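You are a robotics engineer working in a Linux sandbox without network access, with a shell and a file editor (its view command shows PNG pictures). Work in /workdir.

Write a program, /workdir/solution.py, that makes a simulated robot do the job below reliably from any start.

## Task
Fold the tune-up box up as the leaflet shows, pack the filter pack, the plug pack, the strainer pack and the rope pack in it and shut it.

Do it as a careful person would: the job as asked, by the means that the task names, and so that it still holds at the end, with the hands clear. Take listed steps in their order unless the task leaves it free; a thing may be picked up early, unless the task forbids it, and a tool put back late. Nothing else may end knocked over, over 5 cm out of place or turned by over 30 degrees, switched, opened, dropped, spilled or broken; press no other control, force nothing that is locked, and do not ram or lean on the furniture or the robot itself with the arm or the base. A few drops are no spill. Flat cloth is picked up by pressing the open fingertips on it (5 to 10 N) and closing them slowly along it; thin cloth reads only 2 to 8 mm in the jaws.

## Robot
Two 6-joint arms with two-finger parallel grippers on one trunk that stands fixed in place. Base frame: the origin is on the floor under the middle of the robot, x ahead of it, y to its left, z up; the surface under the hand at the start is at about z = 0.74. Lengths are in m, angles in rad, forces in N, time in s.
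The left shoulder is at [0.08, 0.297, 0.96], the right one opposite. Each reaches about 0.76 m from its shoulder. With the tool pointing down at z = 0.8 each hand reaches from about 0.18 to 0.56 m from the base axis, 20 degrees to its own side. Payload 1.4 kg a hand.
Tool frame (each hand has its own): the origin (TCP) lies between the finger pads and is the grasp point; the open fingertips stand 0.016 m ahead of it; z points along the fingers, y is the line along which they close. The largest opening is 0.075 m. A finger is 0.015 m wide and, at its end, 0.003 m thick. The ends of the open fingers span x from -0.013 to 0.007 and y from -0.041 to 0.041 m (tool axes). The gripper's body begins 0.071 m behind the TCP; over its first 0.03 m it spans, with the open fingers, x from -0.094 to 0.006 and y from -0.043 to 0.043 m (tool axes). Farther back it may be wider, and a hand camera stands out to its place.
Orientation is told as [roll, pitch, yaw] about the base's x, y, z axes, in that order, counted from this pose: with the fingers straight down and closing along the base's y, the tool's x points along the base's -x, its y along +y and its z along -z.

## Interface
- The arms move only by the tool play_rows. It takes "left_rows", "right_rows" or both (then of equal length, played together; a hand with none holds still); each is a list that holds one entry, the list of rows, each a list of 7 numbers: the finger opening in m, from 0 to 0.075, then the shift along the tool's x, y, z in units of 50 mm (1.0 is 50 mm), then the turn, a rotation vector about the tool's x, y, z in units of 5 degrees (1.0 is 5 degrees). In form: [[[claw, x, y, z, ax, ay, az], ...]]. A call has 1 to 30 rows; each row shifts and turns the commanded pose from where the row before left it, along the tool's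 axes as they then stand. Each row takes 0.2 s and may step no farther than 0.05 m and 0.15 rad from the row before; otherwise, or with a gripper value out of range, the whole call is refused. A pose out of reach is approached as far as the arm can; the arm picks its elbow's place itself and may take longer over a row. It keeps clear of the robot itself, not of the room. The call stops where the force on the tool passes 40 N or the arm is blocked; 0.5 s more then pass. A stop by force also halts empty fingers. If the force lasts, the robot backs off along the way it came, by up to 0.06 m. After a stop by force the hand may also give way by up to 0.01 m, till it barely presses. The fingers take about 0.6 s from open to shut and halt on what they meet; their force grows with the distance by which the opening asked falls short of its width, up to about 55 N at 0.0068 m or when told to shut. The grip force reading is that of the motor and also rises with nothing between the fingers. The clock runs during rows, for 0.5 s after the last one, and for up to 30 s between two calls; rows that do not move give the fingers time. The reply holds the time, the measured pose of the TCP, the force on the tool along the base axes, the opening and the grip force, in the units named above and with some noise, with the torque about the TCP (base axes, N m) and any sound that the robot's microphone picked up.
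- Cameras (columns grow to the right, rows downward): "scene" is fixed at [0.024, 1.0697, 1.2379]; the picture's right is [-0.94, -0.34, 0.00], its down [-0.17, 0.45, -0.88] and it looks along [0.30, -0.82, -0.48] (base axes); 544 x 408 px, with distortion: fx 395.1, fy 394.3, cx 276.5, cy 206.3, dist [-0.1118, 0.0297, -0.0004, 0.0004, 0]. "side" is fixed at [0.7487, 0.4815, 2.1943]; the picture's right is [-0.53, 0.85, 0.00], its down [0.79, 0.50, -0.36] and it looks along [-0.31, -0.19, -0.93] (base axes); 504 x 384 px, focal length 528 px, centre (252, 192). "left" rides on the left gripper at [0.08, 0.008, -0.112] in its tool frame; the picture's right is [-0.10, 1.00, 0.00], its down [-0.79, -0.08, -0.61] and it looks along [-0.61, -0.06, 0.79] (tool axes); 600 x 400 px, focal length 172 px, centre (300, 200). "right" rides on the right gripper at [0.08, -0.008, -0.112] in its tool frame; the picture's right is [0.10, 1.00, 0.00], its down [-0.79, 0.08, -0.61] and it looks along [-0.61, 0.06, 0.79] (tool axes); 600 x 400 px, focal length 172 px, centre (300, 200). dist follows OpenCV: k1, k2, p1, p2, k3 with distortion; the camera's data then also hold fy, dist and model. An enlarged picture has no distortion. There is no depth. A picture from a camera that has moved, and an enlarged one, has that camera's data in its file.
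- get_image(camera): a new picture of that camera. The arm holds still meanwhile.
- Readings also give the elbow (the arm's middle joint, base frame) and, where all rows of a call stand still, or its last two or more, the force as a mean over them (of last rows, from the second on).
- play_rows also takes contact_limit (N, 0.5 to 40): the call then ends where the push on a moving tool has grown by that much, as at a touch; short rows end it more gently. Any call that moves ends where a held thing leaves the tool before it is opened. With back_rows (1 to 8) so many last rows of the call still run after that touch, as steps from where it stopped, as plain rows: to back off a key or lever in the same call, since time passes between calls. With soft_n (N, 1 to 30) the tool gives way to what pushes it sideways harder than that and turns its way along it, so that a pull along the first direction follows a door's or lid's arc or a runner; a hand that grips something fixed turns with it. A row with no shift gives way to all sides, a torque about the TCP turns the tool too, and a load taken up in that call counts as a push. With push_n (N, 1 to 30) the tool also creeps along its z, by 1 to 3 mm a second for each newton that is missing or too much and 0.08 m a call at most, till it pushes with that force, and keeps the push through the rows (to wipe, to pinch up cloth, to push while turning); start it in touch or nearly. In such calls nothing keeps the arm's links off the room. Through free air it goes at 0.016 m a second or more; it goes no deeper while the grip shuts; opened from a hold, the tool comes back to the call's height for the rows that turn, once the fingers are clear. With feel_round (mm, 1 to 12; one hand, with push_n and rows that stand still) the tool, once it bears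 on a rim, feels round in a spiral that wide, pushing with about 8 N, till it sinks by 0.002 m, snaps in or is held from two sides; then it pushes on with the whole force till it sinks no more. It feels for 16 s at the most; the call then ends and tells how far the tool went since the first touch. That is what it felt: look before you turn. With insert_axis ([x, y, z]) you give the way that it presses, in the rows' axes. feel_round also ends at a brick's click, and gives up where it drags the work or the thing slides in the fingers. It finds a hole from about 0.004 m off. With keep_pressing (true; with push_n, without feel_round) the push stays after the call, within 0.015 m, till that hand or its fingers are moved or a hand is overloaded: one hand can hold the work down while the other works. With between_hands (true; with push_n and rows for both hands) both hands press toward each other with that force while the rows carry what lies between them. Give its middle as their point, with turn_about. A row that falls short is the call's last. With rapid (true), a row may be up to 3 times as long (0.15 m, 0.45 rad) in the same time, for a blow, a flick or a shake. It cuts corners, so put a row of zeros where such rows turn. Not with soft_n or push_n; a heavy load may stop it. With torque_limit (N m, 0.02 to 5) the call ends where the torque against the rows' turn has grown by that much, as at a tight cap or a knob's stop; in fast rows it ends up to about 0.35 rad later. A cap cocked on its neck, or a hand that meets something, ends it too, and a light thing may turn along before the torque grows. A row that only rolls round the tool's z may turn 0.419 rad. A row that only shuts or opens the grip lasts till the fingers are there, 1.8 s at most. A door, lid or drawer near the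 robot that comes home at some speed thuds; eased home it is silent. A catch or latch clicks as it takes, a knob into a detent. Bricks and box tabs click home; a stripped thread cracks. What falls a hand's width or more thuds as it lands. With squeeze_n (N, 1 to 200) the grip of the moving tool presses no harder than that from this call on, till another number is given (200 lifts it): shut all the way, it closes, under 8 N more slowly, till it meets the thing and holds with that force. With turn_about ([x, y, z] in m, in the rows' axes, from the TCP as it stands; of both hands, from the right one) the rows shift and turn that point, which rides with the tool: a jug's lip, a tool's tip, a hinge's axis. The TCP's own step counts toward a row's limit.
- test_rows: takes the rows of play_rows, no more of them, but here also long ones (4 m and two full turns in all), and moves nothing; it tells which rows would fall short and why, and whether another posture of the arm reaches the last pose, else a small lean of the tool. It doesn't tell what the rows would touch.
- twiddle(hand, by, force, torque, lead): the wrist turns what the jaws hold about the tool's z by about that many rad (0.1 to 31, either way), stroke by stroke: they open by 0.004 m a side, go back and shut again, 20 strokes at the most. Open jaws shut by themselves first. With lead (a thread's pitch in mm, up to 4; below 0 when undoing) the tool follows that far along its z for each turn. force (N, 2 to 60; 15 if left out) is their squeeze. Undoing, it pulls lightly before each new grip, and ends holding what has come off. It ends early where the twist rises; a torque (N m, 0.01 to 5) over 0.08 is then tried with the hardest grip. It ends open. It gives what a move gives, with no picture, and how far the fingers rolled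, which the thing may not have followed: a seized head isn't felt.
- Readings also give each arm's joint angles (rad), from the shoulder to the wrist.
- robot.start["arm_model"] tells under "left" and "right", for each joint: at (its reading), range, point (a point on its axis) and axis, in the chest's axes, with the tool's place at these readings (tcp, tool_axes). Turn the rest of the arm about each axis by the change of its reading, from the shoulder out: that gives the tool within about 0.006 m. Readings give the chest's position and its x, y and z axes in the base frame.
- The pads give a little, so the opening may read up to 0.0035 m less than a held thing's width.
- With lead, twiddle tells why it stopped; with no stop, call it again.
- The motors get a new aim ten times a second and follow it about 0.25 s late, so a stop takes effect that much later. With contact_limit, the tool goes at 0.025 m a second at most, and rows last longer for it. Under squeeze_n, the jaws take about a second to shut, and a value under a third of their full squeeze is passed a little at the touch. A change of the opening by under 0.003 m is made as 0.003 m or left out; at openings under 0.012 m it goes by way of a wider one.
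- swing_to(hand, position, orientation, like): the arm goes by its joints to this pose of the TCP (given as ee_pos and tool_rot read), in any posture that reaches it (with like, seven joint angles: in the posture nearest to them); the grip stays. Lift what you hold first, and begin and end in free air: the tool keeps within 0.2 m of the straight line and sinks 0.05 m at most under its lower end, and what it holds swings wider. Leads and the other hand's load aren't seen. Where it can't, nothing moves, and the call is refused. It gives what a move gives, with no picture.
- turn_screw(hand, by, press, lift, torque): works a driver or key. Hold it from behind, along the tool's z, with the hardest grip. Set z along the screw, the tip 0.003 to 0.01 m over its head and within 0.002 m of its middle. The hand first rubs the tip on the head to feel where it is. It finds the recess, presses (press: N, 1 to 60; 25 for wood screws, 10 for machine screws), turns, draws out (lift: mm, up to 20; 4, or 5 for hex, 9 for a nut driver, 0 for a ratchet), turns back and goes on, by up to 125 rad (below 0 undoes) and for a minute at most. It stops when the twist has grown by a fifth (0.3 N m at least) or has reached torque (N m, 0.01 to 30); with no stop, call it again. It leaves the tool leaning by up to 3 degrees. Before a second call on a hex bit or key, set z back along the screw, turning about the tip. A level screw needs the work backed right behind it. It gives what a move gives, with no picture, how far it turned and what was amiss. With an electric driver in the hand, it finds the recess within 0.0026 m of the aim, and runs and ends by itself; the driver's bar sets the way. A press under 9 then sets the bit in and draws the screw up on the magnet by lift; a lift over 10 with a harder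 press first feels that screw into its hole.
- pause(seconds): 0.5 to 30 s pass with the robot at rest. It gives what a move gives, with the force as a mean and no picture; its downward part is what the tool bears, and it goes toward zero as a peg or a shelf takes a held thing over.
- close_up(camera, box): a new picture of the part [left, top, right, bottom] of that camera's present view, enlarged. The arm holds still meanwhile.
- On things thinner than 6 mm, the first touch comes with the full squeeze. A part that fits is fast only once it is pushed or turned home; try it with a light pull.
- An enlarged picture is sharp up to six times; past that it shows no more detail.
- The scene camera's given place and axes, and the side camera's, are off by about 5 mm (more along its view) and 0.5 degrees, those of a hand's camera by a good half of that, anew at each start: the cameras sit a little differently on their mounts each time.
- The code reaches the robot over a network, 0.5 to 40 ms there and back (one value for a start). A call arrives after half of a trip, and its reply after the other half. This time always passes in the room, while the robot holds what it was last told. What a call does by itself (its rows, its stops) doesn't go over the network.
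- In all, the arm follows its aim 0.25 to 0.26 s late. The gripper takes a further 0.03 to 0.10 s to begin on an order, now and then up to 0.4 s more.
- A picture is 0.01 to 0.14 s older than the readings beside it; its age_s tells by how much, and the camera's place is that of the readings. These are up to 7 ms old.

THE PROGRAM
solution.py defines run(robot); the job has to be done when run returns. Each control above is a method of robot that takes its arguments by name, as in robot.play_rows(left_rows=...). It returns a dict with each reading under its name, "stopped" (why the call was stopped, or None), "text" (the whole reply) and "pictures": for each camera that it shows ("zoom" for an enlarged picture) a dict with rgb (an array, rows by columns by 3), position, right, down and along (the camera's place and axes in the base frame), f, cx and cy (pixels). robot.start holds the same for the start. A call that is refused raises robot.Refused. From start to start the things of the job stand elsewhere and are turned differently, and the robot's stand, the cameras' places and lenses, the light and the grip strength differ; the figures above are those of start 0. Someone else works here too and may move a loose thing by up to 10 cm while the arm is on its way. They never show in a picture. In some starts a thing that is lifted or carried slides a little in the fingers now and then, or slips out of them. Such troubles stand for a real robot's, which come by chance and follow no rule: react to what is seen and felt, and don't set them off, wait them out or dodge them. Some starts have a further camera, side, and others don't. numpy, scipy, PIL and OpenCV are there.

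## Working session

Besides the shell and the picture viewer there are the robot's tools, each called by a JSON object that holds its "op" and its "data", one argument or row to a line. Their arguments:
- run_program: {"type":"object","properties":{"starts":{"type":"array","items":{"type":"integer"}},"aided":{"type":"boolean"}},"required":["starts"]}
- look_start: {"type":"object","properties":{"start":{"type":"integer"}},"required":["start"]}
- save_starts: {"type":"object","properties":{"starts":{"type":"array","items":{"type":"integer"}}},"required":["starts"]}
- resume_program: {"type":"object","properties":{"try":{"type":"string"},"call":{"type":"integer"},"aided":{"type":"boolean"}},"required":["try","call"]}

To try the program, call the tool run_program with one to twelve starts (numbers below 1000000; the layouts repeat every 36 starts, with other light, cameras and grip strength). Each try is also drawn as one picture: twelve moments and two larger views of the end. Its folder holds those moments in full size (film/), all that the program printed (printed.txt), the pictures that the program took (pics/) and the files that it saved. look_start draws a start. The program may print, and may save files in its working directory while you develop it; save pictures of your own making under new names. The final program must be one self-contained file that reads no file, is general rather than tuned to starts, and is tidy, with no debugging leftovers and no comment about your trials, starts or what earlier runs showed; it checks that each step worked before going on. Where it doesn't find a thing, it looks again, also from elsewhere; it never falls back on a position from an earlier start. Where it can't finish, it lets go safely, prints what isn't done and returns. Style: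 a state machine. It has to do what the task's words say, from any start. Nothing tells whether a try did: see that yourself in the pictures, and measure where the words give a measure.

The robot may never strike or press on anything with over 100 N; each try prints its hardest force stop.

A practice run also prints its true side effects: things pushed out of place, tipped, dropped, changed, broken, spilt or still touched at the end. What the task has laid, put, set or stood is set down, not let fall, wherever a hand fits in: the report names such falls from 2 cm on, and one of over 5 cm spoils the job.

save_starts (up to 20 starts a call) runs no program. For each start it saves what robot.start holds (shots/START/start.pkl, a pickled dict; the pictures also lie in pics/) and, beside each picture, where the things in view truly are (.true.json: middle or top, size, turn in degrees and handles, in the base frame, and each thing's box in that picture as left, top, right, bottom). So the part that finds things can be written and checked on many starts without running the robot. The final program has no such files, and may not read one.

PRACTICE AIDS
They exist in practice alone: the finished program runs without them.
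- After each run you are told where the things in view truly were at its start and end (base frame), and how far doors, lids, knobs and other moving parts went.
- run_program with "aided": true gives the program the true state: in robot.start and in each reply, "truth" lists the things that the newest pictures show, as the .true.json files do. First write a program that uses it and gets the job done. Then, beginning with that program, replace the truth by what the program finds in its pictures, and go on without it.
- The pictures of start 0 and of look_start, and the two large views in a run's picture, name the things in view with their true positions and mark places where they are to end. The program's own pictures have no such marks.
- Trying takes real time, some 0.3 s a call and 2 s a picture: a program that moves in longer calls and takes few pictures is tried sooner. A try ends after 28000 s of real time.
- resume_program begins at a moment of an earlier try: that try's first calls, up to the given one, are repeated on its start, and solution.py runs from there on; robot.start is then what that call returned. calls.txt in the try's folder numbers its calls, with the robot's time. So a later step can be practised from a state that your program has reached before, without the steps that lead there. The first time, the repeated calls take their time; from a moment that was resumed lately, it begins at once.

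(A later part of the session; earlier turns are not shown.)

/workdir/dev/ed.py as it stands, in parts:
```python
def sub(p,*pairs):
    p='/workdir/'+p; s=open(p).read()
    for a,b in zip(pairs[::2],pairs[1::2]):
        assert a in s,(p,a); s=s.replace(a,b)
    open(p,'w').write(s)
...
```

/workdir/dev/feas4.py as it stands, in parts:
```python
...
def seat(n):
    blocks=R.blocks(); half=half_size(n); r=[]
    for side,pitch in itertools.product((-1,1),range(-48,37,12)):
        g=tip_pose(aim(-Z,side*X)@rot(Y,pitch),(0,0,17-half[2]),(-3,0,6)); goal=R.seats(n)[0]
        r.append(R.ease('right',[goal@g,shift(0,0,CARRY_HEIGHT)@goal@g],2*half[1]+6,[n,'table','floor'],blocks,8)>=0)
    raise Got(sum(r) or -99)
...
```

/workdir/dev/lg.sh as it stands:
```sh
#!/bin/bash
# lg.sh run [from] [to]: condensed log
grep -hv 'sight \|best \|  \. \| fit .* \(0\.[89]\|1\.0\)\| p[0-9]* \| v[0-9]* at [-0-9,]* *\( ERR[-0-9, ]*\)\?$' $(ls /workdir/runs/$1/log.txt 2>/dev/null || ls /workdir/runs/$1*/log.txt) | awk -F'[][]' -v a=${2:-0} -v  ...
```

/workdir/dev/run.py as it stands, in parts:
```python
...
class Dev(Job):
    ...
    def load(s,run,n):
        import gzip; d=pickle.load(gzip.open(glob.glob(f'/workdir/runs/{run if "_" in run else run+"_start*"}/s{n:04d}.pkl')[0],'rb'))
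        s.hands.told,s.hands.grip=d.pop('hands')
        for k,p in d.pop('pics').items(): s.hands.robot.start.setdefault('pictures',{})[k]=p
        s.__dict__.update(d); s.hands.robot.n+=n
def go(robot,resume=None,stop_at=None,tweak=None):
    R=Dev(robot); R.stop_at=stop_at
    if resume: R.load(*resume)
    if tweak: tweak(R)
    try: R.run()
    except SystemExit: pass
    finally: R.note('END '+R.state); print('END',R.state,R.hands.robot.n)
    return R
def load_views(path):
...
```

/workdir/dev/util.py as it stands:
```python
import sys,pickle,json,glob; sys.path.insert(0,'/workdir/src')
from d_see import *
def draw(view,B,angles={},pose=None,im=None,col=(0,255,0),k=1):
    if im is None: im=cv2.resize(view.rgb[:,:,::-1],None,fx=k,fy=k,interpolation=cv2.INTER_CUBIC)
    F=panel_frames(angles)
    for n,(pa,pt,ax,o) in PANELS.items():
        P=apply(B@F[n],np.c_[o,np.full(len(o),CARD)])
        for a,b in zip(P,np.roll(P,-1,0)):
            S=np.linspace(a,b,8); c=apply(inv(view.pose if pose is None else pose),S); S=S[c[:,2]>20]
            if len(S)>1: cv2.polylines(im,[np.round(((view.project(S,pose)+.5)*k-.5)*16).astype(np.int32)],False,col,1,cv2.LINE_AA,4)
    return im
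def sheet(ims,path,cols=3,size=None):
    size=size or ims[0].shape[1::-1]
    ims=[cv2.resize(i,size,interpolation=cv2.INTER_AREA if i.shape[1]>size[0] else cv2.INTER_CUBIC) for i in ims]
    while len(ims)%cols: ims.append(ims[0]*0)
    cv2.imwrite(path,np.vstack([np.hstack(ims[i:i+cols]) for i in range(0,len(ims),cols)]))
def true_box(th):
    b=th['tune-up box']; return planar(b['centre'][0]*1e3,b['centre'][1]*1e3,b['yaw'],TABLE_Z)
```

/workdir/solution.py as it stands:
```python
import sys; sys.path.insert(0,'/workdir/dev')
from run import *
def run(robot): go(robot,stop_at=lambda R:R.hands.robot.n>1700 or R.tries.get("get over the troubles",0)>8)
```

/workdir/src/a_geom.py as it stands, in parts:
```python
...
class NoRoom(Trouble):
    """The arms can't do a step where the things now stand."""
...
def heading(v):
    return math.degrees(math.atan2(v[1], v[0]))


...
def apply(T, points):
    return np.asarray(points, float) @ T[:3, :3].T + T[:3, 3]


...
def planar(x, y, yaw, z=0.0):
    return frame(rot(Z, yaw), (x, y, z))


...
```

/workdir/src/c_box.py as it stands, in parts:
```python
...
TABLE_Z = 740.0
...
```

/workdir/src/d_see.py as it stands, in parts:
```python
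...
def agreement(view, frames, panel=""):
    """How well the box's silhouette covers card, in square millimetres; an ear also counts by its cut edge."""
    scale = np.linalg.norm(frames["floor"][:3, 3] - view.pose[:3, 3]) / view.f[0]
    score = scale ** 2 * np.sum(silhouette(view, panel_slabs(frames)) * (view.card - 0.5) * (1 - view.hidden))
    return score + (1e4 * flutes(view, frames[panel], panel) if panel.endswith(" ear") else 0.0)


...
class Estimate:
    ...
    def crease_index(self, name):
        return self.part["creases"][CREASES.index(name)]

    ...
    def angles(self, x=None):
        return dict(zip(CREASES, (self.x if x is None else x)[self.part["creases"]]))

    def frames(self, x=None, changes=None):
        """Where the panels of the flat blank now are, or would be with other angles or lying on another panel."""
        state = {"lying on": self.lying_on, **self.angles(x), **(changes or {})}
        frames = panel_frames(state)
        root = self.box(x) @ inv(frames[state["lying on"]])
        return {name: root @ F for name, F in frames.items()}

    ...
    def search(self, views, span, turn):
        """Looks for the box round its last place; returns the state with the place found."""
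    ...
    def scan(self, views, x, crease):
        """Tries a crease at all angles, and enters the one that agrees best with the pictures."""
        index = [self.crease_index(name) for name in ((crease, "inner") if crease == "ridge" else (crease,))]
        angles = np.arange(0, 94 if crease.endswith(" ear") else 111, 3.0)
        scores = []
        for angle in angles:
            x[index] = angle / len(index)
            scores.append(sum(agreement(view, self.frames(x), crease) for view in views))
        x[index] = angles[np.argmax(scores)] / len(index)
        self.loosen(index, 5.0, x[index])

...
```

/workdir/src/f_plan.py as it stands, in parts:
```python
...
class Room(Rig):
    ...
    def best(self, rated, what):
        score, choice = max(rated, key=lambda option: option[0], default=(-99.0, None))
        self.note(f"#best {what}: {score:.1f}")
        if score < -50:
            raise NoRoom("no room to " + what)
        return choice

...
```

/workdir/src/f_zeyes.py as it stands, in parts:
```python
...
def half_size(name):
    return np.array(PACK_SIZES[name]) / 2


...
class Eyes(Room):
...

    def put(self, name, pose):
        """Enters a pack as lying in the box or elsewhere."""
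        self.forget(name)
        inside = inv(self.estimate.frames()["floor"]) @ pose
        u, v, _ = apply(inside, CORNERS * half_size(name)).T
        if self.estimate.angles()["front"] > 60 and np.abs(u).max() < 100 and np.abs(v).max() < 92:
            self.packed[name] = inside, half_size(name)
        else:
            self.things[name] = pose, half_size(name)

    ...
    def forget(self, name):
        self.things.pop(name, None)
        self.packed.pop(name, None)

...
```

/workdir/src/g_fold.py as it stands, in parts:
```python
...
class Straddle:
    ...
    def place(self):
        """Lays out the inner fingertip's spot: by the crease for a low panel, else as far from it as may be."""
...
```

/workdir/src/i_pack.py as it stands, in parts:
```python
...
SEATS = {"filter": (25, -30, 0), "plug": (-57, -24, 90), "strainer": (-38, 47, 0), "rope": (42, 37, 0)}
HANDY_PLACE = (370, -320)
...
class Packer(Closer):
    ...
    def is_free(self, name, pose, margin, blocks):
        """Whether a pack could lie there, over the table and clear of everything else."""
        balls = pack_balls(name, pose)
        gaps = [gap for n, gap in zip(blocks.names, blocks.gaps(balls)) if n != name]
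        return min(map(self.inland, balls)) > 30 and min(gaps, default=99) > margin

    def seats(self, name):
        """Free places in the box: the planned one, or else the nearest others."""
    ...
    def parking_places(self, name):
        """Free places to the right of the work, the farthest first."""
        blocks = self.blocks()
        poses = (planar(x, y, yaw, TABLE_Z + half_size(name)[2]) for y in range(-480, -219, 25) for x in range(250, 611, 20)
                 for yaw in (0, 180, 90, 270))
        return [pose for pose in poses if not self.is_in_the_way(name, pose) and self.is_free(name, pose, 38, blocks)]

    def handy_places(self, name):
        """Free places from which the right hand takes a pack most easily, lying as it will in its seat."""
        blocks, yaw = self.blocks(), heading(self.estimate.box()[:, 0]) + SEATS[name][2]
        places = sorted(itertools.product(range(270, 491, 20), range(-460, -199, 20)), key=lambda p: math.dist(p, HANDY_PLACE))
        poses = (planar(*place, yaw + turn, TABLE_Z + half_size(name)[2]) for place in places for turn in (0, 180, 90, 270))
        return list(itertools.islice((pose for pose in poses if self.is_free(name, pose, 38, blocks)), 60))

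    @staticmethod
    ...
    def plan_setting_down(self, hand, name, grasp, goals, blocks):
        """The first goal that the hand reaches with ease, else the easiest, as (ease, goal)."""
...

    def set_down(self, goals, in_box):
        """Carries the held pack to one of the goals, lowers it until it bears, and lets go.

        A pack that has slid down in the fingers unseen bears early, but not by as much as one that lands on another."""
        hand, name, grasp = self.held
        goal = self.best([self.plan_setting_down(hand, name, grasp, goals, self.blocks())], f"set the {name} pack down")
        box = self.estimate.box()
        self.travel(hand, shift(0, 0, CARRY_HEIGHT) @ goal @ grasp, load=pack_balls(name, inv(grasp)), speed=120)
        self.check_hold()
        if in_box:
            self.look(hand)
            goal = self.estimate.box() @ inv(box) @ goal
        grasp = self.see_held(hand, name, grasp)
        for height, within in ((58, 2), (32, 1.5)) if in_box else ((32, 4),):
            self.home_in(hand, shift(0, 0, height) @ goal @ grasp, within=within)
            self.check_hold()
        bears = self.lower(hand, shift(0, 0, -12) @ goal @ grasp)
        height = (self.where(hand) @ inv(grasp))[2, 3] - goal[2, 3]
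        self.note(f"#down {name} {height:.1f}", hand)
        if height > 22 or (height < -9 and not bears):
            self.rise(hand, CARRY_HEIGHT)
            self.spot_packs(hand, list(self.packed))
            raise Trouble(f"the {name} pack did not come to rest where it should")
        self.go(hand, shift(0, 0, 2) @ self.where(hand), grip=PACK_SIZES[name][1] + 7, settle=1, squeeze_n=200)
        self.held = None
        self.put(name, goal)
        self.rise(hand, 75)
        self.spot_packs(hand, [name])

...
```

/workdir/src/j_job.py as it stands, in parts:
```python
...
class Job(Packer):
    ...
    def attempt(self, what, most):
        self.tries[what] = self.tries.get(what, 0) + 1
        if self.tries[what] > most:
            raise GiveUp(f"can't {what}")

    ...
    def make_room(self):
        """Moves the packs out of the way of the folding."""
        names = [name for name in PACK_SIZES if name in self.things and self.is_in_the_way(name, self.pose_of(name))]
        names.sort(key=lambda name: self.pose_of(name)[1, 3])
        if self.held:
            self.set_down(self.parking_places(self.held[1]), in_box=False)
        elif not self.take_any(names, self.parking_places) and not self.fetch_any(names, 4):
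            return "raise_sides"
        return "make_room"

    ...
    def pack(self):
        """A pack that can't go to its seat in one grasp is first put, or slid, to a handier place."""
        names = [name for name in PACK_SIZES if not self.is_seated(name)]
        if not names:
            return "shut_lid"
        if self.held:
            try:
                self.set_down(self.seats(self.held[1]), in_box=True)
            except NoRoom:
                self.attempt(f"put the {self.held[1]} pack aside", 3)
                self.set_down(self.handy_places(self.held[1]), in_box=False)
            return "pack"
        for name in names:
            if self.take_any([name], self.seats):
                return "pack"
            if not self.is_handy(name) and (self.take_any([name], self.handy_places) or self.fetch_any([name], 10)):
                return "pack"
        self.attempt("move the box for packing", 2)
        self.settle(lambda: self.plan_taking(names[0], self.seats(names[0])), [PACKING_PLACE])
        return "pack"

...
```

```bash
cd /workdir; sed -n 330,616p src/g_fold.py; cat src/h_shut.py
```

```text
    def plan_with(self, plan, fussiness):
        self.fussiness = fussiness
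        try:
            return plan()
        finally:
            self.fussiness = 0.0

    def settle(self, plan, liked):
        """Returns a plan for a step. If there is no comfortable one here, the blank is first moved to a place that has one,
        as near as may be to one of the liked places (x, y, yaw)."""
        with contextlib.suppress(NoRoom):
            return self.plan_with(plan, self.caution)
        places = sorted(STATIONS, key=lambda place: min(np.linalg.norm(np.subtract(place, p) / (20, 45, 10)) for p in liked))
        places = list(itertools.islice((place for place in (planar(*p, TABLE_Z) for p in places) if self.leeway(place) > 0), 30))
        for fussiness in (self.caution + 6, 2):
            place = next((place for place in places if self.plan_at(place, plan, fussiness)), None)
            if place is not None:
                self.drag(place)
                break
        return plan()

    def stroke(self, hand, T, way, force):
        """Sets the closed fingertips down at a pose and draws them along, pressing lightly."""
        self.home_in(hand, shift(0, 0, HOVER) @ T, within=2)
        aims = [self.pushing(hand, shift(s * way) @ T, -force * Z, TIP_POINT) for s in np.linspace(0, 1, 5)]
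        self.go(hand, aims[0], speed=25, settle=1)
        self.note("pressed", hand)
        self.go(hand, *aims[1:], speed=50, settle=1)
        self.note("pulled", hand)
        self.lift_off(hand)

    def pull_in(self):
        """Stands the fingertips on the table behind the flat blank and draws it nearer by its edge."""
        box, blocks, rated = self.estimate.box(), self.blocks(), []
        length = min(max(box[0, 3] - 425, 40), self.inland(box[:3, 3]) - 125)
        way = -(length + 12) * box[:3, 0]
        if length < 15 or self.leeway(shift(way) @ box) < min(0, self.leeway(box)):
            raise NoRoom("no room to draw the blank nearer")
        for (cost, *spot), tilt, camera in itertools.product(PULLING_SPOTS, range(0, 61, 6), (0, -25, 25, -55, 55)):
            inward = heading(arm_base("left") - apply(box, spot))
            T = tip_pose(leaning(tilt, inward, inward + camera), apply(box, spot), (7, 0, TIP))
            ease = self.ease("left", [shift(0, 0, 50) @ T, T, shift(way) @ T], 0, EVERYTHING, blocks, 6)
            rated.append((ease - cost - 0.1 * tilt - 0.02 * abs(camera), inv(box) @ T))
        T = self.best(rated, "reach behind the blank")
        self.park("right")
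        self.travel("left", shift(0, 0, 50) @ box @ T, grip=0)
        self.look("left")
        self.stroke("left", self.estimate.box() @ T, way, 5)
        self.estimate.move_box(shift(way * length / (length + 12)) @ self.estimate.box())
        self.disturbed(drift=15)
        self.look("left")

    # -- turning the ears in

    def touching(self, R, angles, panel, spot):
        """The pose in which the closed fingers touch a panel's outer face at a spot, or else its free edge."""
        F = self.estimate.frames(changes=angles)[panel]
        normal = -F[:3, 2]
        T = tip_pose(R, apply(F, spot) - normal * (TIP_CORNERS @ R.T @ normal).min(), TIP_POINT)
        away = normal if normal[2] > 0.5 else unit(normal * (1, 1, 0))
        slab = Blocks({panel: panel_block(panel, F)})
        balls = finger_balls(T, 0)
        step = 0.0
        while (depth := -slab.gaps(balls + np.r_[step * away, 0])[0]) > 0.5:
            step += depth
        return shift(step * away) @ T

    def ear_pose(self, ear, R, angle):
        side = PANELS[ear][0]
        spot = spot_on(ear, np.sign(PANELS[side][1][0]) * 120, 45)
        return self.touching(R, {ear: angle, side: FORK_ANGLE}, ear, spot)

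    def fork_poses(self, side, end):
        """Poses in which the fingers stand on the floor at one end of a side wall, with the wall between them."""
        _, point, axis, _ = PANELS[side]
        for along, camera, pitch in itertools.product((36, 48, 60), (-1, 1), (-32, -22, -12, 0, 12, 22, 32)):
            R = rot(axis, FORK_ANGLE - 90) @ aim(-Z, camera * Y) @ rot(Y, pitch)
            tip = (np.interp(pitch, (-5, 5), (-5, 7)), 0, TIP)
            yield 0.1 * abs(pitch), self.estimate.box() @ tip_pose(R, (point[0], end * along, CARD), tip)

    def ear_ways(self, hand, ear):
        """Tool orientations to push an ear with."""
        side, angles, ways = PANELS[ear][0], (-20, 0, 35, 70, 110, EAR_PEAK), []
        blocks = [self.blocks({ear: max(a, 0), side: FORK_ANGLE}) for a in angles]
        touched = [ear, *self.low_panels()]
        for tilt, R in leanings((0, 14, 26)):
            if posture(hand, self.ear_pose(ear, R, 90))[1] > 5:
                poses = [self.ear_pose(ear, R, a) for a in angles]
                ways.append(self.way_through(hand, poses, [0] * len(poses), touched, blocks, 0.1 * tilt, R))
        return ways

    def hover_over(self, hand, T, height, grip):
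        """Goes above a pose on the box and looks; returns the pose, corrected by what was seen."""
        on_box = inv(self.estimate.box()) @ T
        self.travel(hand, shift(0, 0, height) @ T, grip=grip)
        self.look(hand)
        return self.estimate.box() @ on_box

    def fork(self, hand, T):
        """Keeps a side wall upright between the fingers and presses the blank down."""
        T = self.hover_over(hand, T, 72, 36)
        self.go(hand, shift(0, 0, 20) @ T, shift(0, 0, HOVER) @ T, grip=[36, 24], speed=70)
        self.hands.set_grip(hand, 5)
        self.bear_down(hand, T, 17, within=4)
        self.holder = hand
        self.note("#fork", hand)

    def push_ear(self, hand, ear, R):
        self.hover_over(hand, self.ear_pose(ear, R, self.estimate.angles()[ear] - 22), 50, 0)
        self.disturbed(ear, PANELS[ear][0])
        poses = [self.ear_pose(ear, R, a) for a in np.linspace(self.estimate.angles()[ear] - 22, EAR_PEAK, 9)]
        self.go(hand, *poses, speed=70, settle=1)
        self.note("peak", hand)
        self.hands.pause(8)
        back = [self.ear_pose(ear, R, a) for a in np.linspace(EAR_PEAK, 60, 4)[1:]]
        self.go(hand, *back, shift(0, 0, 50) @ back[-1], speed=100)

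    def plan_back_ear(self, ear):
        side, touched = PANELS[ear][0], [PANELS[ear][0], *self.low_panels()]
        blocks = self.blocks({ear: EAR_PEAK, side: FORK_ANGLE})
        holds = [(self.ease("right", [T, shift(0, 0, 50) @ T], 30, touched, blocks), cost, T)
                 for cost, T in self.fork_poses(side, -1) if self.inland(apply(T, TIP_POINT)) > 4]
        ways = self.ear_ways("left", ear) if any(hold[0] >= 0 for hold in holds) else []
        return self.plan_together("left", [ways], holds, "turn the " + ear + " in")

    def turn_back_ear(self, ear, hold, turns):
        """The right hand keeps the side wall from tipping in, which would jam the ear on the card below."""
        self.park("left")
        self.fork("right", hold)
        self.push_ear("left", ear, turns[0])
        self.lift_off("right", 70, gap=30)
        self.look("left")

    def plan_front_ear(self, ear):
        spots = [(0.04 * abs(u) + 0.04 * (60 - v), (u, v)) for u in (-35, 0, 35) for v in (20, 50)]
        ways = self.ear_ways("right", ear)
        holds = self.floor_holds("left", spots, self.blocks({ear: 140})) if any(way[0] >= 0 for way in ways) else []
        return self.plan_together("right", [ways], holds, "turn the " + ear + " in")

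    def turn_front_ear(self, ear, hold, turns):
        """The back ears now prop the side walls, so the left hand only holds the floor."""
        self.park("right")
        self.hold_down("left", hold)
        self.push_ear("right", ear, turns[0])
        self.lift_off("left", 70)
        self.look("right")

    # -- rolling the front wall over

    def front_path(self):
        """Stages (pose, opening, push) in which the inner fingertip raises the front wall and wraps the inner wall
        round the ears, while the outer finger comes to back the front wall."""
        box = self.estimate.box()
        return [(box @ tip_pose(rot(X, lean) @ aim(-Z, -X), (-40, w - 86.6, z), (1, gap / 2, TIP)), gap, box[:3, 1:3] @ push)
                for w, z, *push, lean, gap in FRONT_SWEEP]

    def palm_on_ridge(self):
        """The pose in which the fingers enclose the front wall and the palm's edge rests on it."""
        return self.estimate.box() @ tip_pose(rot(Y, 24) @ aim(-Z, -X), (68, -83.3, 57), PALM_EDGE)

    def plan_front(self):
        touched = ["front", "ridge", "inner", "near front ear", "far front ear", *self.low_panels()]
        blocks = self.blocks({"front": 90, "ridge": 90, "inner": 90})
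        poses, gaps, _ = zip(*self.front_path())
        ease, cost, balls, _ = self.way_through("right", poses, gaps, touched, blocks, 0.0, None)
        if ease >= 0:
            ease = min(ease, self.joint_room("right", shift(0, 10, -10) @ self.palm_on_ridge()) - 14 - self.fussiness)
            balls = np.vstack([balls, coarse_balls("right", self.palm_on_ridge(), 13)]) + (0, 0, 0, 10)
        spots = [(0.1 * abs(u + 35), (u, v)) for u in (-35, -10) for v in (35, 55)]
        return self.plan_together("right", [[(ease, cost, balls, None)]], self.floor_holds("left", spots, blocks),
                                  "roll the front wall over")[0]

    def sweep(self, path):
        """Follows the stages, makes up for the wrist giving way inward, and holds back where the load grows high."""
        hand, inward, aside, lowest = "right", self.estimate.box()[:3, 1], 0.0, -np.inf
        for T, gap, push in path:
            tip = (1, gap / 2, TIP)
            aimed = shift(aside * inward) @ self.pushing(hand, T, push, tip)
            aimed[2, 3] = max(aimed[2, 3], lowest)
            self.go(hand, aimed, grip=gap, settle=1, speed=50, turn=20, squeeze_n=20)
            self.note(f"sweep {aside:.0f} {ints(apply(inv(self.estimate.box()) @ self.where(hand), tip) + (0, 86.6, 0))}", hand)
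            aside = np.clip(aside + 0.6 * (apply(T, tip) - apply(self.where(hand), tip)) @ inward, -10, 0)
            lowest = aimed[2, 3] - (30 - self.hands.force(hand)[2]) / 1.5

    def lock_front(self):
        """Presses the ridge down with the palm and works the inner wall to and fro until its tabs click in."""
        hand = "right"
        self.hands.set_grip(hand, 0, squeeze_n=25)
        self.note("shut", hand)
        self.hands.set_grip(hand, 13, squeeze_n=200)
        T, inward = self.palm_on_ridge(), self.estimate.box()[:3, 1]
        T = shift(inward * ((apply(self.where(hand), TIP_POINT) - apply(T, TIP_POINT)) @ inward)) @ T
        self.go(hand, shift(0, 0, 8) @ T, speed=40, turn=15, settle=1)
        for depth in (0, 4, 8, 12):
            self.go(hand, shift(0, 0, -depth) @ T, speed=25, settle=1)
            self.note(f"down {depth}", hand)
            if self.hands.heard_click or self.hands.force(hand)[2] > 14:
                break
        force = 24.0
        for _ in range(8):
            for act in (lambda: self.press(hand, T[:3, :3], PALM_EDGE, force),
                        lambda: self.hands.set_grip(hand, 0, squeeze_n=30),
                        lambda: self.press(hand, T[:3, :3], PALM_EDGE, force + 3, grip=13, squeeze_n=200)):
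                if self.hands.heard_click:
                    return
                act()
                self.note("work", hand)
            force = min(force + 3, 34)

    def roll_front(self, hold):
        """The wall counts as locked if the tabs clicked in and it is then seen to stay upright."""
        self.park("right")
        self.hold_down("left", hold)
        self.travel("right", shift(0, 0, 50) @ self.front_path()[0][0], grip=0)
        self.look("right")
        path = self.front_path()
        self.disturbed("front", "ridge")
        self.hands.heard_click = False
        self.home_in("right", path[0][0], within=2)
        with contextlib.suppress(Trouble):
            self.sweep(path[1:])
            self.lock_front()
        if self.hands.heard_click:
            self.assume(LOCKED, 1.0)
            self.unsure = {"front"}
        self.go("right", shift(0, 0, 10) @ self.where("right"), grip=16, speed=60, squeeze_n=200)
        self.go("right", shift(0, 0, 10) @ self.front_path()[-1][0], speed=60, turn=20)
        self.lift_off("right", 60, gap=30 if self.hands.heard_click else 16)
        self.lift_off("left", 70)
        self.look("left")
        if self.hands.heard_click and self.estimate.angles()["front"] > 80:
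            self.assume(LOCKED, 0.5)
            self.firm |= set(LOCKED)

    # -- folding the back wall up, with the lid on the table

    def tilt(self):
        return self.estimate.angles()["back"] if self.estimate.lying_on == "back" else 0.0

    def tipped(self, tilt):
        return {"lying on": "back", "back": tilt}

    def plan_rock(self, tilts, heights):
        """Picks a grasp on a side wall, with the fingertips at one of the heights, that can follow the tilts."""
        stages, rated = (self.tilt(), *tilts), []
        floors = [self.estimate.frames(changes=self.tipped(tilt))["floor"] for tilt in stages]
        blocks = [self.blocks(self.tipped(tilt)) for tilt in (stages[0], *stages, stages[-1])]
        for u, v, z, side, pitch in itertools.product((-96.5, 96.5), (-25, 0, 25), heights, (-1, 1), range(0, 41, 4)):
            grasp = tip_pose(aim(-Z, side * Y) @ rot(Y, side * pitch), (u, v, z), TIP_POINT)
            poses = [F @ grasp for F in floors]
            poses = [poses[0] @ shift(0, 0, -45), *poses, poses[-1] @ shift(0, 0, -45)]
            rated.append((self.ease("left", poses, 20, SIDES, blocks, 4) - 0.4 * z, (grasp, tilts)))
        return self.best(rated, "tip the tray")

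    def rock(self, grasp, tilts):
        """Takes the tray by a side wall and tips it about the back crease.

        At low tilts the crease is kept just off the table, since pressing it down would twist the wall in the fingers.
        It is set down before the fingers open, since the least drop would rock the tray back."""
        hand = "left"
        self.park(other(hand))
        self.take_wall(hand, grasp, 30, 200)
        grasp = inv(self.estimate.frames()["floor"]) @ self.where(hand)
        pivot = apply(inv(grasp), PANELS["back"][1])
        self.disturbed(drift=8)
        for a, b in zip((self.tilt(), *tilts), tilts):
            floors = [shift(0, 0, np.interp(t, (0, 6, 40, 70), (2, 8, 8, 0))) @ self.estimate.frames(changes=self.tipped(t))["floor"]
                      for t in np.linspace(a, b, 2 + int(abs(b - a) / 6))]
            self.go(hand, *[self.pushing(hand, F @ grasp, -2 * Z, pivot) for F in floors], speed=60, turn=18, settle=2)
            self.note(f"tilt {b}", hand)
            if self.hands.gap(hand) < 1:
                self.disturbed("back")
                raise Trouble("the wall slipped out of the fingers")
            if b > a:
                self.estimate.lying_on = "back"
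                self.assume({"back": BACK_AT_REST}, 6.0)
                self.hands.pause(10)
        self.go(hand, self.estimate.frames(changes=self.tipped(tilts[-1]))["floor"] @ grasp, speed=15, settle=2)
        self.note("set", hand)
        self.go(hand, self.where(hand), grip=30, settle=2, squeeze_n=200)
        self.note("opened", hand)
        self.go(hand, self.where(hand) @ shift(0, 0, -45), speed=100)
        self.rebase(hand)
        if tilts[-1] <= 0:
            self.estimate.lying_on = "floor"
            self.disturbed("back")
        self.look(hand)
from g_fold import *


# ---------------------------------------------------------------- shutting the lid

RIDGE_TOP = (-83.5, 56.0)
LID_HALF_SHUT = 50.0
LID_TAKEN = 62.0
TUCK = ((63, 85), (64, 102), (66, 113), (72, 113), (77, 110))       # lid and flap while the flap goes in
SHUT = {"back": 89, "lid": 92, "flap": 88, "near wing": 90, "far wing": 90, "near back ear": 90, "far back ear": 90}
FRONT_WALL = ["front", "ridge", "inner", "near front ear", "far front ear"]


class Closer(Folder):
    def lid_pose(self, way, lid, back=90.0):
        """Closed fingers on the lid: the farther it is shut, the nearer to its hinge."""
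        R, u = way
        spot = spot_on("lid", u, np.interp(lid, (15, LID_HALF_SHUT), (135, 45)))
        return self.touching(R, {"back": back, "lid": lid}, "lid", spot)

    def back_pose(self, way, back=90.0):
        R, u = way
        return self.touching(R, {"back": back}, "back", spot_on("back", u, 36))

    def corner_pose(self, way, lid, flap):
        """The pose and opening with one fingertip on the lid and the other on its flap."""
        side, pitch = way
        frames = self.estimate.frames(changes={"back": 90, "lid": lid, "flap": flap})
        tips = [apply(frames[panel], spot_on("flap", 0, out)) for panel, out in (("lid", -24), ("flap", 28))]
        along = frames["floor"][:3, 0]
        R = aim(np.cross(tips[0] - tips[1], along), side * along) @ rot(Y, pitch)
        return tip_pose(R, np.mean(tips, 0), TIP_POINT), np.linalg.norm(tips[0] - tips[1])

    def ridge_pose(self, way, inward=0.0):
        R = self.corner_pose(way, 90, 50)[0][:3, :3]
        return tip_pose(R, apply(self.estimate.box(), (0, *RIDGE_TOP) + inward * Y), TIP_POINT)

    def plan_shutting(self):
        """How the left hand pushes lid and back wall, and how the right one holds the front wall and the flap."""
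        angles, yaw = self.estimate.angles(), heading(self.estimate.box()[:, 0])
        stages = [(angles["lid"], angles["back"]), (angles["lid"], 90), (30, 90), (LID_HALF_SHUT, 90)]
        blocks = [self.blocks({"lid": lid, "back": back}) for lid, back in stages]
        pushes, tucks = [], []
        for u, tilt, aside, camera in itertools.product((-30, 0), (30, 40), (-30, 0, 30), range(0, 360, 30)):
            way = leaning(tilt, yaw + 90 + aside, camera), u
            if posture("left", self.back_pose(way))[1] > 5:
                poses = [self.lid_pose(way, *stage) for stage in stages] + [self.back_pose(way)]
                ease = self.ease("left", poses, 0, ["back", "lid", "flap"], blocks + blocks[-1:])
                pushes.append((ease, 0.05 * abs(u) + 0.03 * abs(aside), coarse_balls("left", poses[-2], 0), way))
        stages = ((LID_TAKEN, 55), TUCK[2], TUCK[-1], (91, -15))
        blocks = [self.blocks({"back": 90, "lid": lid, "flap": max(flap, 90 * (lid > 90))}) for lid, flap in stages]
        for way in itertools.product((-1, 1), (-20, -10, 0, 10, 20)):
            poses = [self.corner_pose(way, *stage)[0] for stage in stages] + [self.ridge_pose(way)]
            ease = self.ease("right", poses, 40, ["flap", "lid", *FRONT_WALL], blocks + blocks[-1:])
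            if min(self.joint_room("right", T) for T in self.way_to_corner(way)[0]) > 8:
                tucks.append((ease, 0.15 * abs(way[1]), coarse_balls("right", poses[0], 55), way))
        rooms = [(min(a[0], b[0], ball_gap(a[2], b[2]) - ARMS_APART), a, b) for a in pushes for b in tucks]
        return self.best([(room - a[1] - b[1], (a[3], b[3])) for room, a, b in rooms if room >= 0], "shut the lid")

    def hold_ridge(self, tuck):
        """Presses on the narrow top of the front wall, and feels for it to either side if the fingertips slide past."""
        self.travel("right", shift(0, 0, 35) @ self.ridge_pose(tuck), grip=0)
        for inward in (0, -5, 5, -10):
            self.look("right")
            with contextlib.suppress(Trouble):
                return self.bear_down("right", self.ridge_pose(tuck, inward), 10)
            self.rise("right", 45)
            self.disturbed()
        raise Trouble("the fingers missed the front wall")

    def lower_lid(self, push, tuck):
        """The right hand holds the front wall while the left one raises the back wall and brings the wings in."""
        self.park("left")
        self.hold_ridge(tuck)
        self.note("holding", "right")
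        angles = self.estimate.angles()
        self.travel("left", self.lid_pose(push, angles["lid"], angles["back"] - 9) @ shift(0, 0, -30), grip=0)
        self.look("left")
        angles = self.estimate.angles()
        first = min(angles["lid"], LID_HALF_SHUT)
        self.disturbed("back", "lid", "flap")
        self.go("left", *[self.lid_pose(push, angles["lid"], back) for back in np.linspace(angles["back"] - 9, 90, 7)],
                *[self.lid_pose(push, lid) for lid in np.linspace(first, LID_HALF_SHUT, 8)], speed=70, settle=1)
        self.note("swept", "left")
        self.assume({"back": 90, "lid": LID_HALF_SHUT})

    def way_to_corner(self, tuck):
        """The right hand's poses from the front wall up round the flap, then along with the lid's corner; its opening."""
        T, gap = self.corner_pose(tuck, LID_TAKEN, np.clip(self.estimate.angles()["flap"] - 10, 50, 80))
        corners = [apply(self.estimate.frames(changes={"back": 90, "lid": lid})["lid"], PANELS["flap"][1])
                   for lid in np.linspace(LID_HALF_SHUT - 14, LID_TAKEN, 5)]
        arc = [shift(corner - corners[-1]) @ T for corner in corners]
        aside = shift(-60 * self.estimate.box()[:3, 1]) @ self.ridge_pose(tuck)
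        return [shift(0, 0, 20) @ aside, shift(0, 0, 100) @ aside, shift(0, 0, 15) @ arc[0]], arc, gap

    def take_corner(self, push, tuck):
        """The right hand takes the lid over at its flap, and the left one moves behind the back wall."""
        rise, arc, gap = self.way_to_corner(tuck)
        self.go("right", shift(0, 0, 12) @ self.where("right"), *rise, grip=[0, 0, gap, gap], speed=90, squeeze_n=200)
        self.rebase("right")
        self.go("right", *arc, speed=50, settle=1)
        self.note("taken", "left", "right")
        away = shift(0, 0, -22)
        self.go("left", self.where("left") @ away, self.back_pose(push, 70) @ away @ away, self.back_pose(push, 70),
                self.back_pose(push), speed=60, settle=1)
        self.note("backed", "left", "right")

    def tuck_flap(self, push, tuck):
        """Both hands make up for what the soft joints give way to the flap's spring."""
        extra = {hand: np.zeros(3) for hand in HANDS}
        for lid, flap in TUCK:
            T, gap = self.corner_pose(tuck, lid, flap)
            goals = {"left": self.back_pose(push), "right": T}
            for _ in range(3):
                self.move({h: [shift(extra[h]) @ goals[h]] for h in HANDS}, grips={"right": gap}, speed=30, turn=20, settle=1)
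                short = {h: apply(goals[h], TIP_POINT) - apply(self.where(h), TIP_POINT) for h in HANDS}
                self.note(f"tuck {lid} {flap} x={extra['left'][1]:.0f},{extra['right'][1]:.0f},{extra['right'][2]:.0f}", "left", "right")
                if max(map(np.linalg.norm, short.values())) < 2.0:
                    break
                extra = {h: np.clip(extra[h] + 0.9 * short[h], -20, 20) for h in HANDS}

    def press_home(self, push, tuck):
        for lid, flap in ((78, 70), (80, 25), (86, 0), (91, -15)):
            T, gap = self.corner_pose(tuck, lid, flap)
            self.move({"left": [self.back_pose(push)], "right": [T]}, grips={"right": gap}, speed=30, turn=20, settle=1)
            self.note(f"press {lid}", "left", "right")
        self.hands.pause(5)
        self.note("home", "right")
        self.lift_off("right")
        self.go("left", self.back_pose(push, 70), self.back_pose(push, 70) @ shift(0, 0, -60), speed=80)

    def shut(self, push, tuck):
        self.lower_lid(push, tuck)
        self.take_corner(push, tuck)
        self.tuck_flap(push, tuck)
        self.press_home(push, tuck)
        self.assume(SHUT)
```

```bash
cd /workdir; cat dev/v.py; python3 - <<'E'
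import sys; sys.path.insert(0,'dev')
from run import *
d=load_views('runs/121_start58/v139.pkl'); E=d['est']; vs=d['views']
print({k:round(v) for k,v in E.angles().items()}, d['ang'], E.lying_on, d['unsure'])
x=E.search(vs,24,8)
i=E.crease_index('back')
for a in range(0,111,9):
    x[i]=a; print(a,[round(agreement(v,E.frames(x),'back')) for v in vs])
E
python3 dev/v.py runs/121_start58/v139.pkl
```

```text
import sys; sys.path.insert(0,'/workdir/dev')
from run import *
from util import *
ims=[]
for f in sys.argv[1:]:
    d=load_views(f); E=d['est']
    for v in d['views']:
        v.pose=E.camera(v); im=v.rgb.copy()
        _,_,px,_=outline_in(v,E.frames())
        for p in px.astype(int): cv2.circle(im,tuple(p),1,(0,255,0),-1)
        im[v.hidden>.5]=(im[v.hidden>.5]*0.6+(0,0,90)).astype(np.uint8)
        ims.append(im)
    print(f,{SHORT[k]:round(a) for k,a in E.angles().items()},{SHORT[k]:round(a) for k,a in d['ang'].items()})
sheet([i[:,:,::-1] for i in ims],'/workdir/view/a.png',cols=2,size=(600,400))
{'front': 90, 'ridge': 80, 'inner': 99, 'back': 34, 'lid': 0, 'flap': 54, 'near side': 90, 'near front ear': 90, 'near back ear': 86, 'near wing': 105, 'far side': 89, 'far front ear': 90, 'far back ear': 85, 'far wing': 89} {'near side': 89.7, 'near front ear': 89.6, 'near back ear': 85.5, 'front': 89.5, 'ridge': 85.3, 'back': 34.8, 'inner': 93.9, 'near wing': 93.5, 'far side': 88.9, 'lid': -0.3, 'far back ear': 84.4, 'far front ear': 89.6, 'far wing': 90.1, 'flap': 53.0} floor {'back'}
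0 [42970, 1104]
9 [42970, 1104]
18 [42970, 1104]
27 [42970, 1104]
36 [42970, 1104]
45 [42970, 1104]
54 [42970, 1104]
63 [42971, 1104]
72 [42971, 1104]
81 [42971, 1104]
90 [42974, 1104]
99 [40276, 1104]
108 [22200, 1104]
runs/121_start58/v139.pkl {'F': 90, 'R': 80, 'I': 99, 'B': 34, 'L': 0, 'T': 54, 'nS': 90, 'nFE': 90, 'nBE': 86, 'nW': 105, 'fS': 89, 'fFE': 90, 'fBE': 85, 'fW': 89} {'nS': 90, 'nFE': 90, 'nBE': 86, 'F': 90, 'R': 85, 'B': 35, 'I': 94, 'nW': 94, 'fS': 89, 'L': 0, 'fBE': 84, 'fFE': 90, 'fW': 90, 'T': 53}
```

View /workdir/view/a.png

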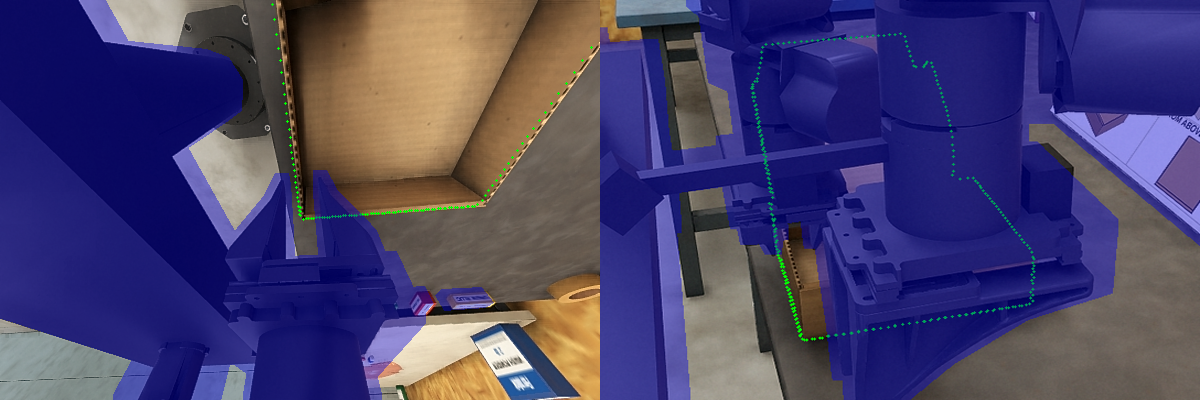

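```bash
cd /workdir; python3 - <<'E'
import sys; sys.path.insert(0,'dev')
from ed import *
sub('src/d_see.py','''        """Tries a crease at all angles, and enters the one that agrees best with the pictures."""
''','''        """Tries a crease at all angles, and enters the one that agrees best with the pictures; out of sight, it keeps its angle."""
''','''        scores = []
        for angle in angles:
            x[index] = angle / len(index)
            scores.append(sum(agreement(view, self.frames(x), crease) for view in views))
''','''        scores, before = [], x[index].sum()
        for angle in angles:
            x[index] = angle / len(index)
            scores.append(sum(agreement(view, self.frames(x), crease) for view in views) - 0.5 * abs(angle - before))
''')
sub('src/i_pack.py','''    def handy_places(self, name):
        """Free places from which the right hand takes a pack most easily, lying as it will in its seat."""
        blocks, yaw = self.blocks(), heading(self.estimate.box()[:, 0]) + SEATS[name][2]
        places = sorted(itertools.product(range(270, 491, 20), range(-460, -199, 20)), key=lambda p: math.dist(p, HANDY_PLACE))
        poses = (planar(*place, yaw + turn, TABLE_Z + half_size(name)[2]) for place in places for turn in (0, 180, 90, 270))
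        return list(itertools.islice((pose for pose in poses if self.is_free(name, pose, 38, blocks)), 60))
''','''    def free_places(self, name, xs=range(250, 671, 30), ys=range(-470, 401, 30)):
        """Free places on the table, the handiest first."""
        blocks, yaw = self.blocks(), heading(self.estimate.box()[:, 0]) + SEATS[name][2]
        places = sorted(itertools.product(xs, ys), key=lambda p: math.dist(p, HANDY_PLACE))
        poses = (planar(*place, yaw + turn, TABLE_Z + half_size(name)[2]) for place in places for turn in (0, 180, 90, 270))
        return (pose for pose in poses if self.is_free(name, pose, 38, blocks))

    def handy_places(self, name):
        """Free places from which the right hand takes a pack most easily, lying as it will in its seat."""
        return list(itertools.islice(self.free_places(name, range(270, 491, 20), range(-460, -199, 20)), 60))
''','''    def set_down(self, goals, in_box):
        """Carries the held pack to one of the goals, lowers it until it bears, and lets go.

        A pack that has slid down in the fingers unseen bears early, but not by as much as one that lands on another."""
        hand, name, grasp = self.held
        goal = self.best([self.plan_setting_down(hand, name, grasp, goals, self.blocks())], f"set the {name} pack down")
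        box = self.estimate.box()
''','''    def choose_place(self, choices):
        """A goal for the held pack, from the first choice of places that has one in reach; at the last, any free place."""
        hand, name, grasp = self.held
        for places in (*choices, self.free_places):
            with contextlib.suppress(NoRoom):
                return self.best([self.plan_setting_down(hand, name, grasp, places(name), self.blocks())], "set it down")
        raise NoRoom(f"no room to set the {name} pack down")

    def set_down(self, *choices):
        """Carries the held pack to a place, lowers it until it bears, and lets go.

        A pack that has slid down in the fingers unseen bears early, but not by as much as one that lands on another."""
        hand, name, grasp = self.held
        goal, box = self.choose_place(choices), self.estimate.box()
        in_box = self.lies_in_box(name, goal)
''')
sub('src/f_zeyes.py','''    def put(self, name, pose):
        """Enters a pack as lying in the box or elsewhere."""
        self.forget(name)
        inside = inv(self.estimate.frames()["floor"]) @ pose
        u, v, _ = apply(inside, CORNERS * half_size(name)).T
        if self.estimate.angles()["front"] > 60 and np.abs(u).max() < 100 and np.abs(v).max() < 92:
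            self.packed[name] = inside, half_size(name)
''','''    def lies_in_box(self, name, pose):
        u, v, _ = apply(inv(self.estimate.frames()["floor"]) @ pose, CORNERS * half_size(name)).T
        return self.estimate.angles()["front"] > 60 and np.abs(u).max() < 100 and np.abs(v).max() < 92

    def put(self, name, pose):
        """Enters a pack as lying in the box or elsewhere."""
        self.forget(name)
        if self.lies_in_box(name, pose):
            self.packed[name] = inv(self.estimate.frames()["floor"]) @ pose, half_size(name)
''')
sub('src/j_job.py','''            self.set_down(self.parking_places(self.held[1]), in_box=False)
''','''            self.set_down(self.parking_places)
''','''            try:
                self.set_down(self.seats(self.held[1]), in_box=True)
            except NoRoom:
                self.attempt(f"put the {self.held[1]} pack aside", 3)
                self.set_down(self.handy_places(self.held[1]), in_box=False)
''','''            self.set_down(self.seats, self.handy_places)
''','''                self.set_down(self.handy_places(self.held[1]), in_box=False)
''','''                self.set_down()
''')
E
cat dev/st.py; W=200 dev/lg.sh 121_start39 800 900 | head -60
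```

```text
import sys; sys.path.insert(0,'/workdir/dev')
from run import *
import gzip,pickle
class Rb:
    Refused=Exception
    def __init__(s): s.start=pickle.load(open('/workdir/shots/21/start.pkl','rb'))
def load(run,n):
    R=Job(Rb()); R.note=lambda *a:None
    d=pickle.load(gzip.open(glob.glob(f'/workdir/runs/{run}*/s{n:04d}.pkl')[0],'rb')); R.hands.told,R.hands.grip=d.pop('hands'); d.pop('pics'); R.__dict__.update(d); return R
[800] 1264s pressed | l -93,261,3 F=-1,-1,18 g=74.9/0N
[801] 1266s roll 18 {nW=92} | l -76,261,11 F=0,-1,16 g=46.7/1N
[802] 1268s roll 35.0 {nW=114} | l -68,261,14 F=-4,1,12 g=37.4/0N
[803] 1270s roll 35.0 {nW=152} | l -62,260,9 F=0,0,9 g=14.2/1N
[804] 1280s held | l -61,260,8 F=-1,0,9 g=14.1/0N
[805] 1283s roll 12 {nW=91} | l -92,260,12 F=1,0,12 g=68.2/0N
[808] 1284s    v151 at 376,31,1 nW=91/91
[808] 1284s == fold_lid_edges
[808] 1284s == set_tray_down
[813] 1292s gripped <moved -2,0,0> | l -97,13,86 F=2,-1,0 g=2.1/54N
[814] 1296s tilt 0 <moved -2,-21,0> | l -98,-25,29 F=-1,2,3 g=2.1/53N
[815] 1297s set <moved 1,3,0> | l -98,-24,27 F=0,-2,4 g=2.1/53N
[816] 1298s opened | l -97,-23,27 F=-1,1,1 g=30.1/0N
[819] 1299s    v154 at 373,30,1 B=36/36
[819] 1299s == set_tray_down
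[819] 1299s == pack
[825] 1314s took filter | r -78,-481,10 F=0,1,2 g=51.0/11N
[826] 1316s == pack
[830] 1324s held filter 3,1,-5 0,0,0 0.4 0.58
[838] 1334s    !! stopped in row 3 (right hand): the force changed by as much as was asked; the  | r 17,-29,14 F=-2,-2,2 g=51.0/11N
[839] 1335s tried | r 16,-28,13 F=-3,-3,5 g=51.0/12N
[839] 1335s down filter -3.0 | r 16,-28,13 F=-3,-3,5 g=51.0/12N
[842] 1337s == pack
[848] 1349s took plug | r 65,-483,9 F=-1,-1,0 g=24.3/13N
[849] 1350s == pack
[853] 1359s held plug -12,-8,39 0,0,0 1.8 0.56
[860] 1367s    !! stopped in row 2 (right hand): the force changed by as much as was asked; the  | r -55,-26,13 F=0,0,0 g=24.3/13N
[861] 1368s tried | r -55,-26,12 F=-2,-2,8 g=24.3/13N
[861] 1368s down plug 2.0 | r -55,-26,12 F=-2,-2,8 g=24.3/13N
[865] 1371s == pack
[872] 1388s took strainer | l 252,-81,8 F=-1,1,0 g=27.2/14N
[873] 1390s == pack
[873] 1390s RECOVER no room to set the strainer pack down
[880] 1392s == pack
[880] 1392s RECOVER no room to set the strainer pack down
[885] 1392s == pack
[885] 1392s RECOVER no room to set the strainer pack down
[890] 1392s == pack
[890] 1392s END pack
```

```bash
cd /workdir; cat > solution.py <<'E'
import sys; sys.path.insert(0,'/workdir/dev')
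from run import *
def run(robot): go(robot,resume=('121_start39',873),stop_at=lambda R:R.hands.robot.n>1200 or R.tries.get("get over the troubles",0)>5)
E
OMP_NUM_THREADS=1 python3 - <<'E'
import sys,time; sys.path.insert(0,'dev')
from st import *
R=load('121_start39',873); t=time.time()
R.hands.pose=lambda h:R.hands.told[h]
g=R.choose_place((R.seats,R.handy_places)); print(g[:3,3],heading(g[:,0]),time.time()-t)
E
```

```text
[ 370. -260.  754.] 91.40328631618723 0.06330537796020508
```

{"op": "resume_program", "data": {
  "try": "121_start39",
  "call": 873,
  "aided": true
}}

```text
start 39: the program ran to its end; ended at 1589 s after 120 calls; force stops 0; side effects: none; picture: runs/122_start39/film.png
truly, at the start (base frame, m): tune-up box middle [0.398, 0.047, 0.741], turned 8.0 degrees; filter pack middle [0.348, -0.268, 0.753], turned -137.0 degrees; tune-up box inside top [0.398, 0.049, 0.743], turned 8.0 degrees; plug pack middle [0.463, -0.219, 0.752], turned 44.0 degrees; strainer pack middle [0.611, 0.101, 0.754], turned 136.0 degrees; rope pack middle [0.67, -0.192, 0.752], turned -39.0 degrees; tune-up box left side middle [0.276, 0.03, 0.741], turned to 0.0 degrees (shut 90.0, open 0.0); tune-up box left back ear middle [0.26, 0.141, 0.741], turned to 0.0 degrees (shut 90.0, open 0.0); tune-up box back wall middle [0.382, 0.159, 0.741], turned to -0.0 degrees (shut 90.0, open 0.0); tune-up box left front ear middle [0.292, -0.082, 0.741], turned to -0.0 degrees (shut 90.0, open 0.0); tune-up box front wall middle [0.414, -0.065, 0.741], turned to -0.0 degrees (shut 90.0, open 0.0); tune-up box left lid wing middle [0.254, 0.254, 0.741], turned to 0.0 degrees (shut 90.0, open 0.0); tune-up box lid middle [0.366, 0.266, 0.741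], turned to 0.0 degrees (shut 90.0, open 0.0); tune-up box inner wall middle [0.422, -0.124, 0.741], turned to -0.0 degrees (shut 90.0, open 0.0); tune-up box right side middle [0.52, 0.065, 0.741], turned to 0.0 degrees (shut 90.0, open 0.0); tune-up box wall top middle [0.418, -0.095, 0.741], turned to -0.0 degrees (shut 90.0, open 0.0)
truly, at the end (base frame, m): tune-up box middle [0.372, 0.031, 0.741], turned 2.0 degrees; filter pack middle [0.396, 0.003, 0.756], turned -178.0 degrees; plug pack middle [0.319, 0.006, 0.755], turned 92.0 degrees; strainer pack middle [0.329, 0.081, 0.758], turned 2.0 degrees; rope pack middle [0.414, 0.069, 0.755], turned 2.0 degrees; tune-up box left back ear middle [0.303, 0.112, 0.767], turned to 89.5 degrees (shut 90.0, open 0.0); tune-up box back wall middle [0.369, 0.119, 0.768], turned to 87.7 degrees (shut 90.0, open 0.0); tune-up box left front ear middle [0.309, -0.055, 0.767], turned to 89.6 degrees (shut 90.0, open 0.0); tune-up box right back ear middle [0.437, 0.117, 0.768], turned to 89.8 degrees (shut 90.0, open 0.0); tune-up box wall top middle [0.375, -0.052, 0.795], turned to 78.5 degrees (shut 90.0, open 0.0); tune-up box front wall middle [0.375, -0.056, 0.768], turned to 89.6 degrees (shut 90.0, open 0.0); tune-up box inner wall middle [0.375, -0.048, 0.77], turned to 100.6 degrees (shut 90.0, open 0.0); tune-up box lid flap middle [0.375, -0.044, 0.768], turned to 86.1 degrees (shut 90.0, open 0.0); tune-up box left lid wing middle [0.28, 0.032, 0.772], turned to 90.8 degrees (shut 90.0, open 0.0); tune-up box left side middle [0.276, 0.028, 0.768], turned to 91.1 degrees (shut 90.0, open 0.0); tune-up box lid middle [0.372, 0.038, 0.792], turned to 93.7 degrees (shut 90.0, open 0.0)
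truly, parts that move: tune-up box left side turns from 90 (shut) to 0 (open) degrees: 0 at the start, 0 to 138.6 on the way, 91.1 at the end; tune-up box left back ear turns from 90 (shut) to 0 (open) degrees: 0 at the start, -6.1 to 143.1 on the way, 89.5 at the end; tune-up box back wall turns from 90 (shut) to 0 (open) degrees: -0 at the start, -0.2 to 90.5 on the way, 87.7 at the end; tune-up box left front ear turns from 90 (shut) to 0 (open) degrees: -0 at the start, -6 to 138.8 on the way, 89.6 at the end; tune-up box front wall turns from 90 (shut) to 0 (open) degrees: -0 at the start, -0.1 to 91.5 on the way, 89.6 at the end; tune-up box left lid wing turns from 90 (shut) to 0 (open) degrees: 0 at the start, 0 to 153 on the way, 90.8 at the end; tune-up box lid turns from 90 (shut) to 0 (open) degrees: 0 at the start, -0.1 to 93.7 on the way, 93.7 at the end; tune-up box inner wall turns from 90 (shut) to 0 (open) degrees: -0 at the start, -0 to 120.3 on the way, 100.6 at the end
pack: the strainer pack did not come to rest where it should
The box is folded, packed and shut.
END done 993
```

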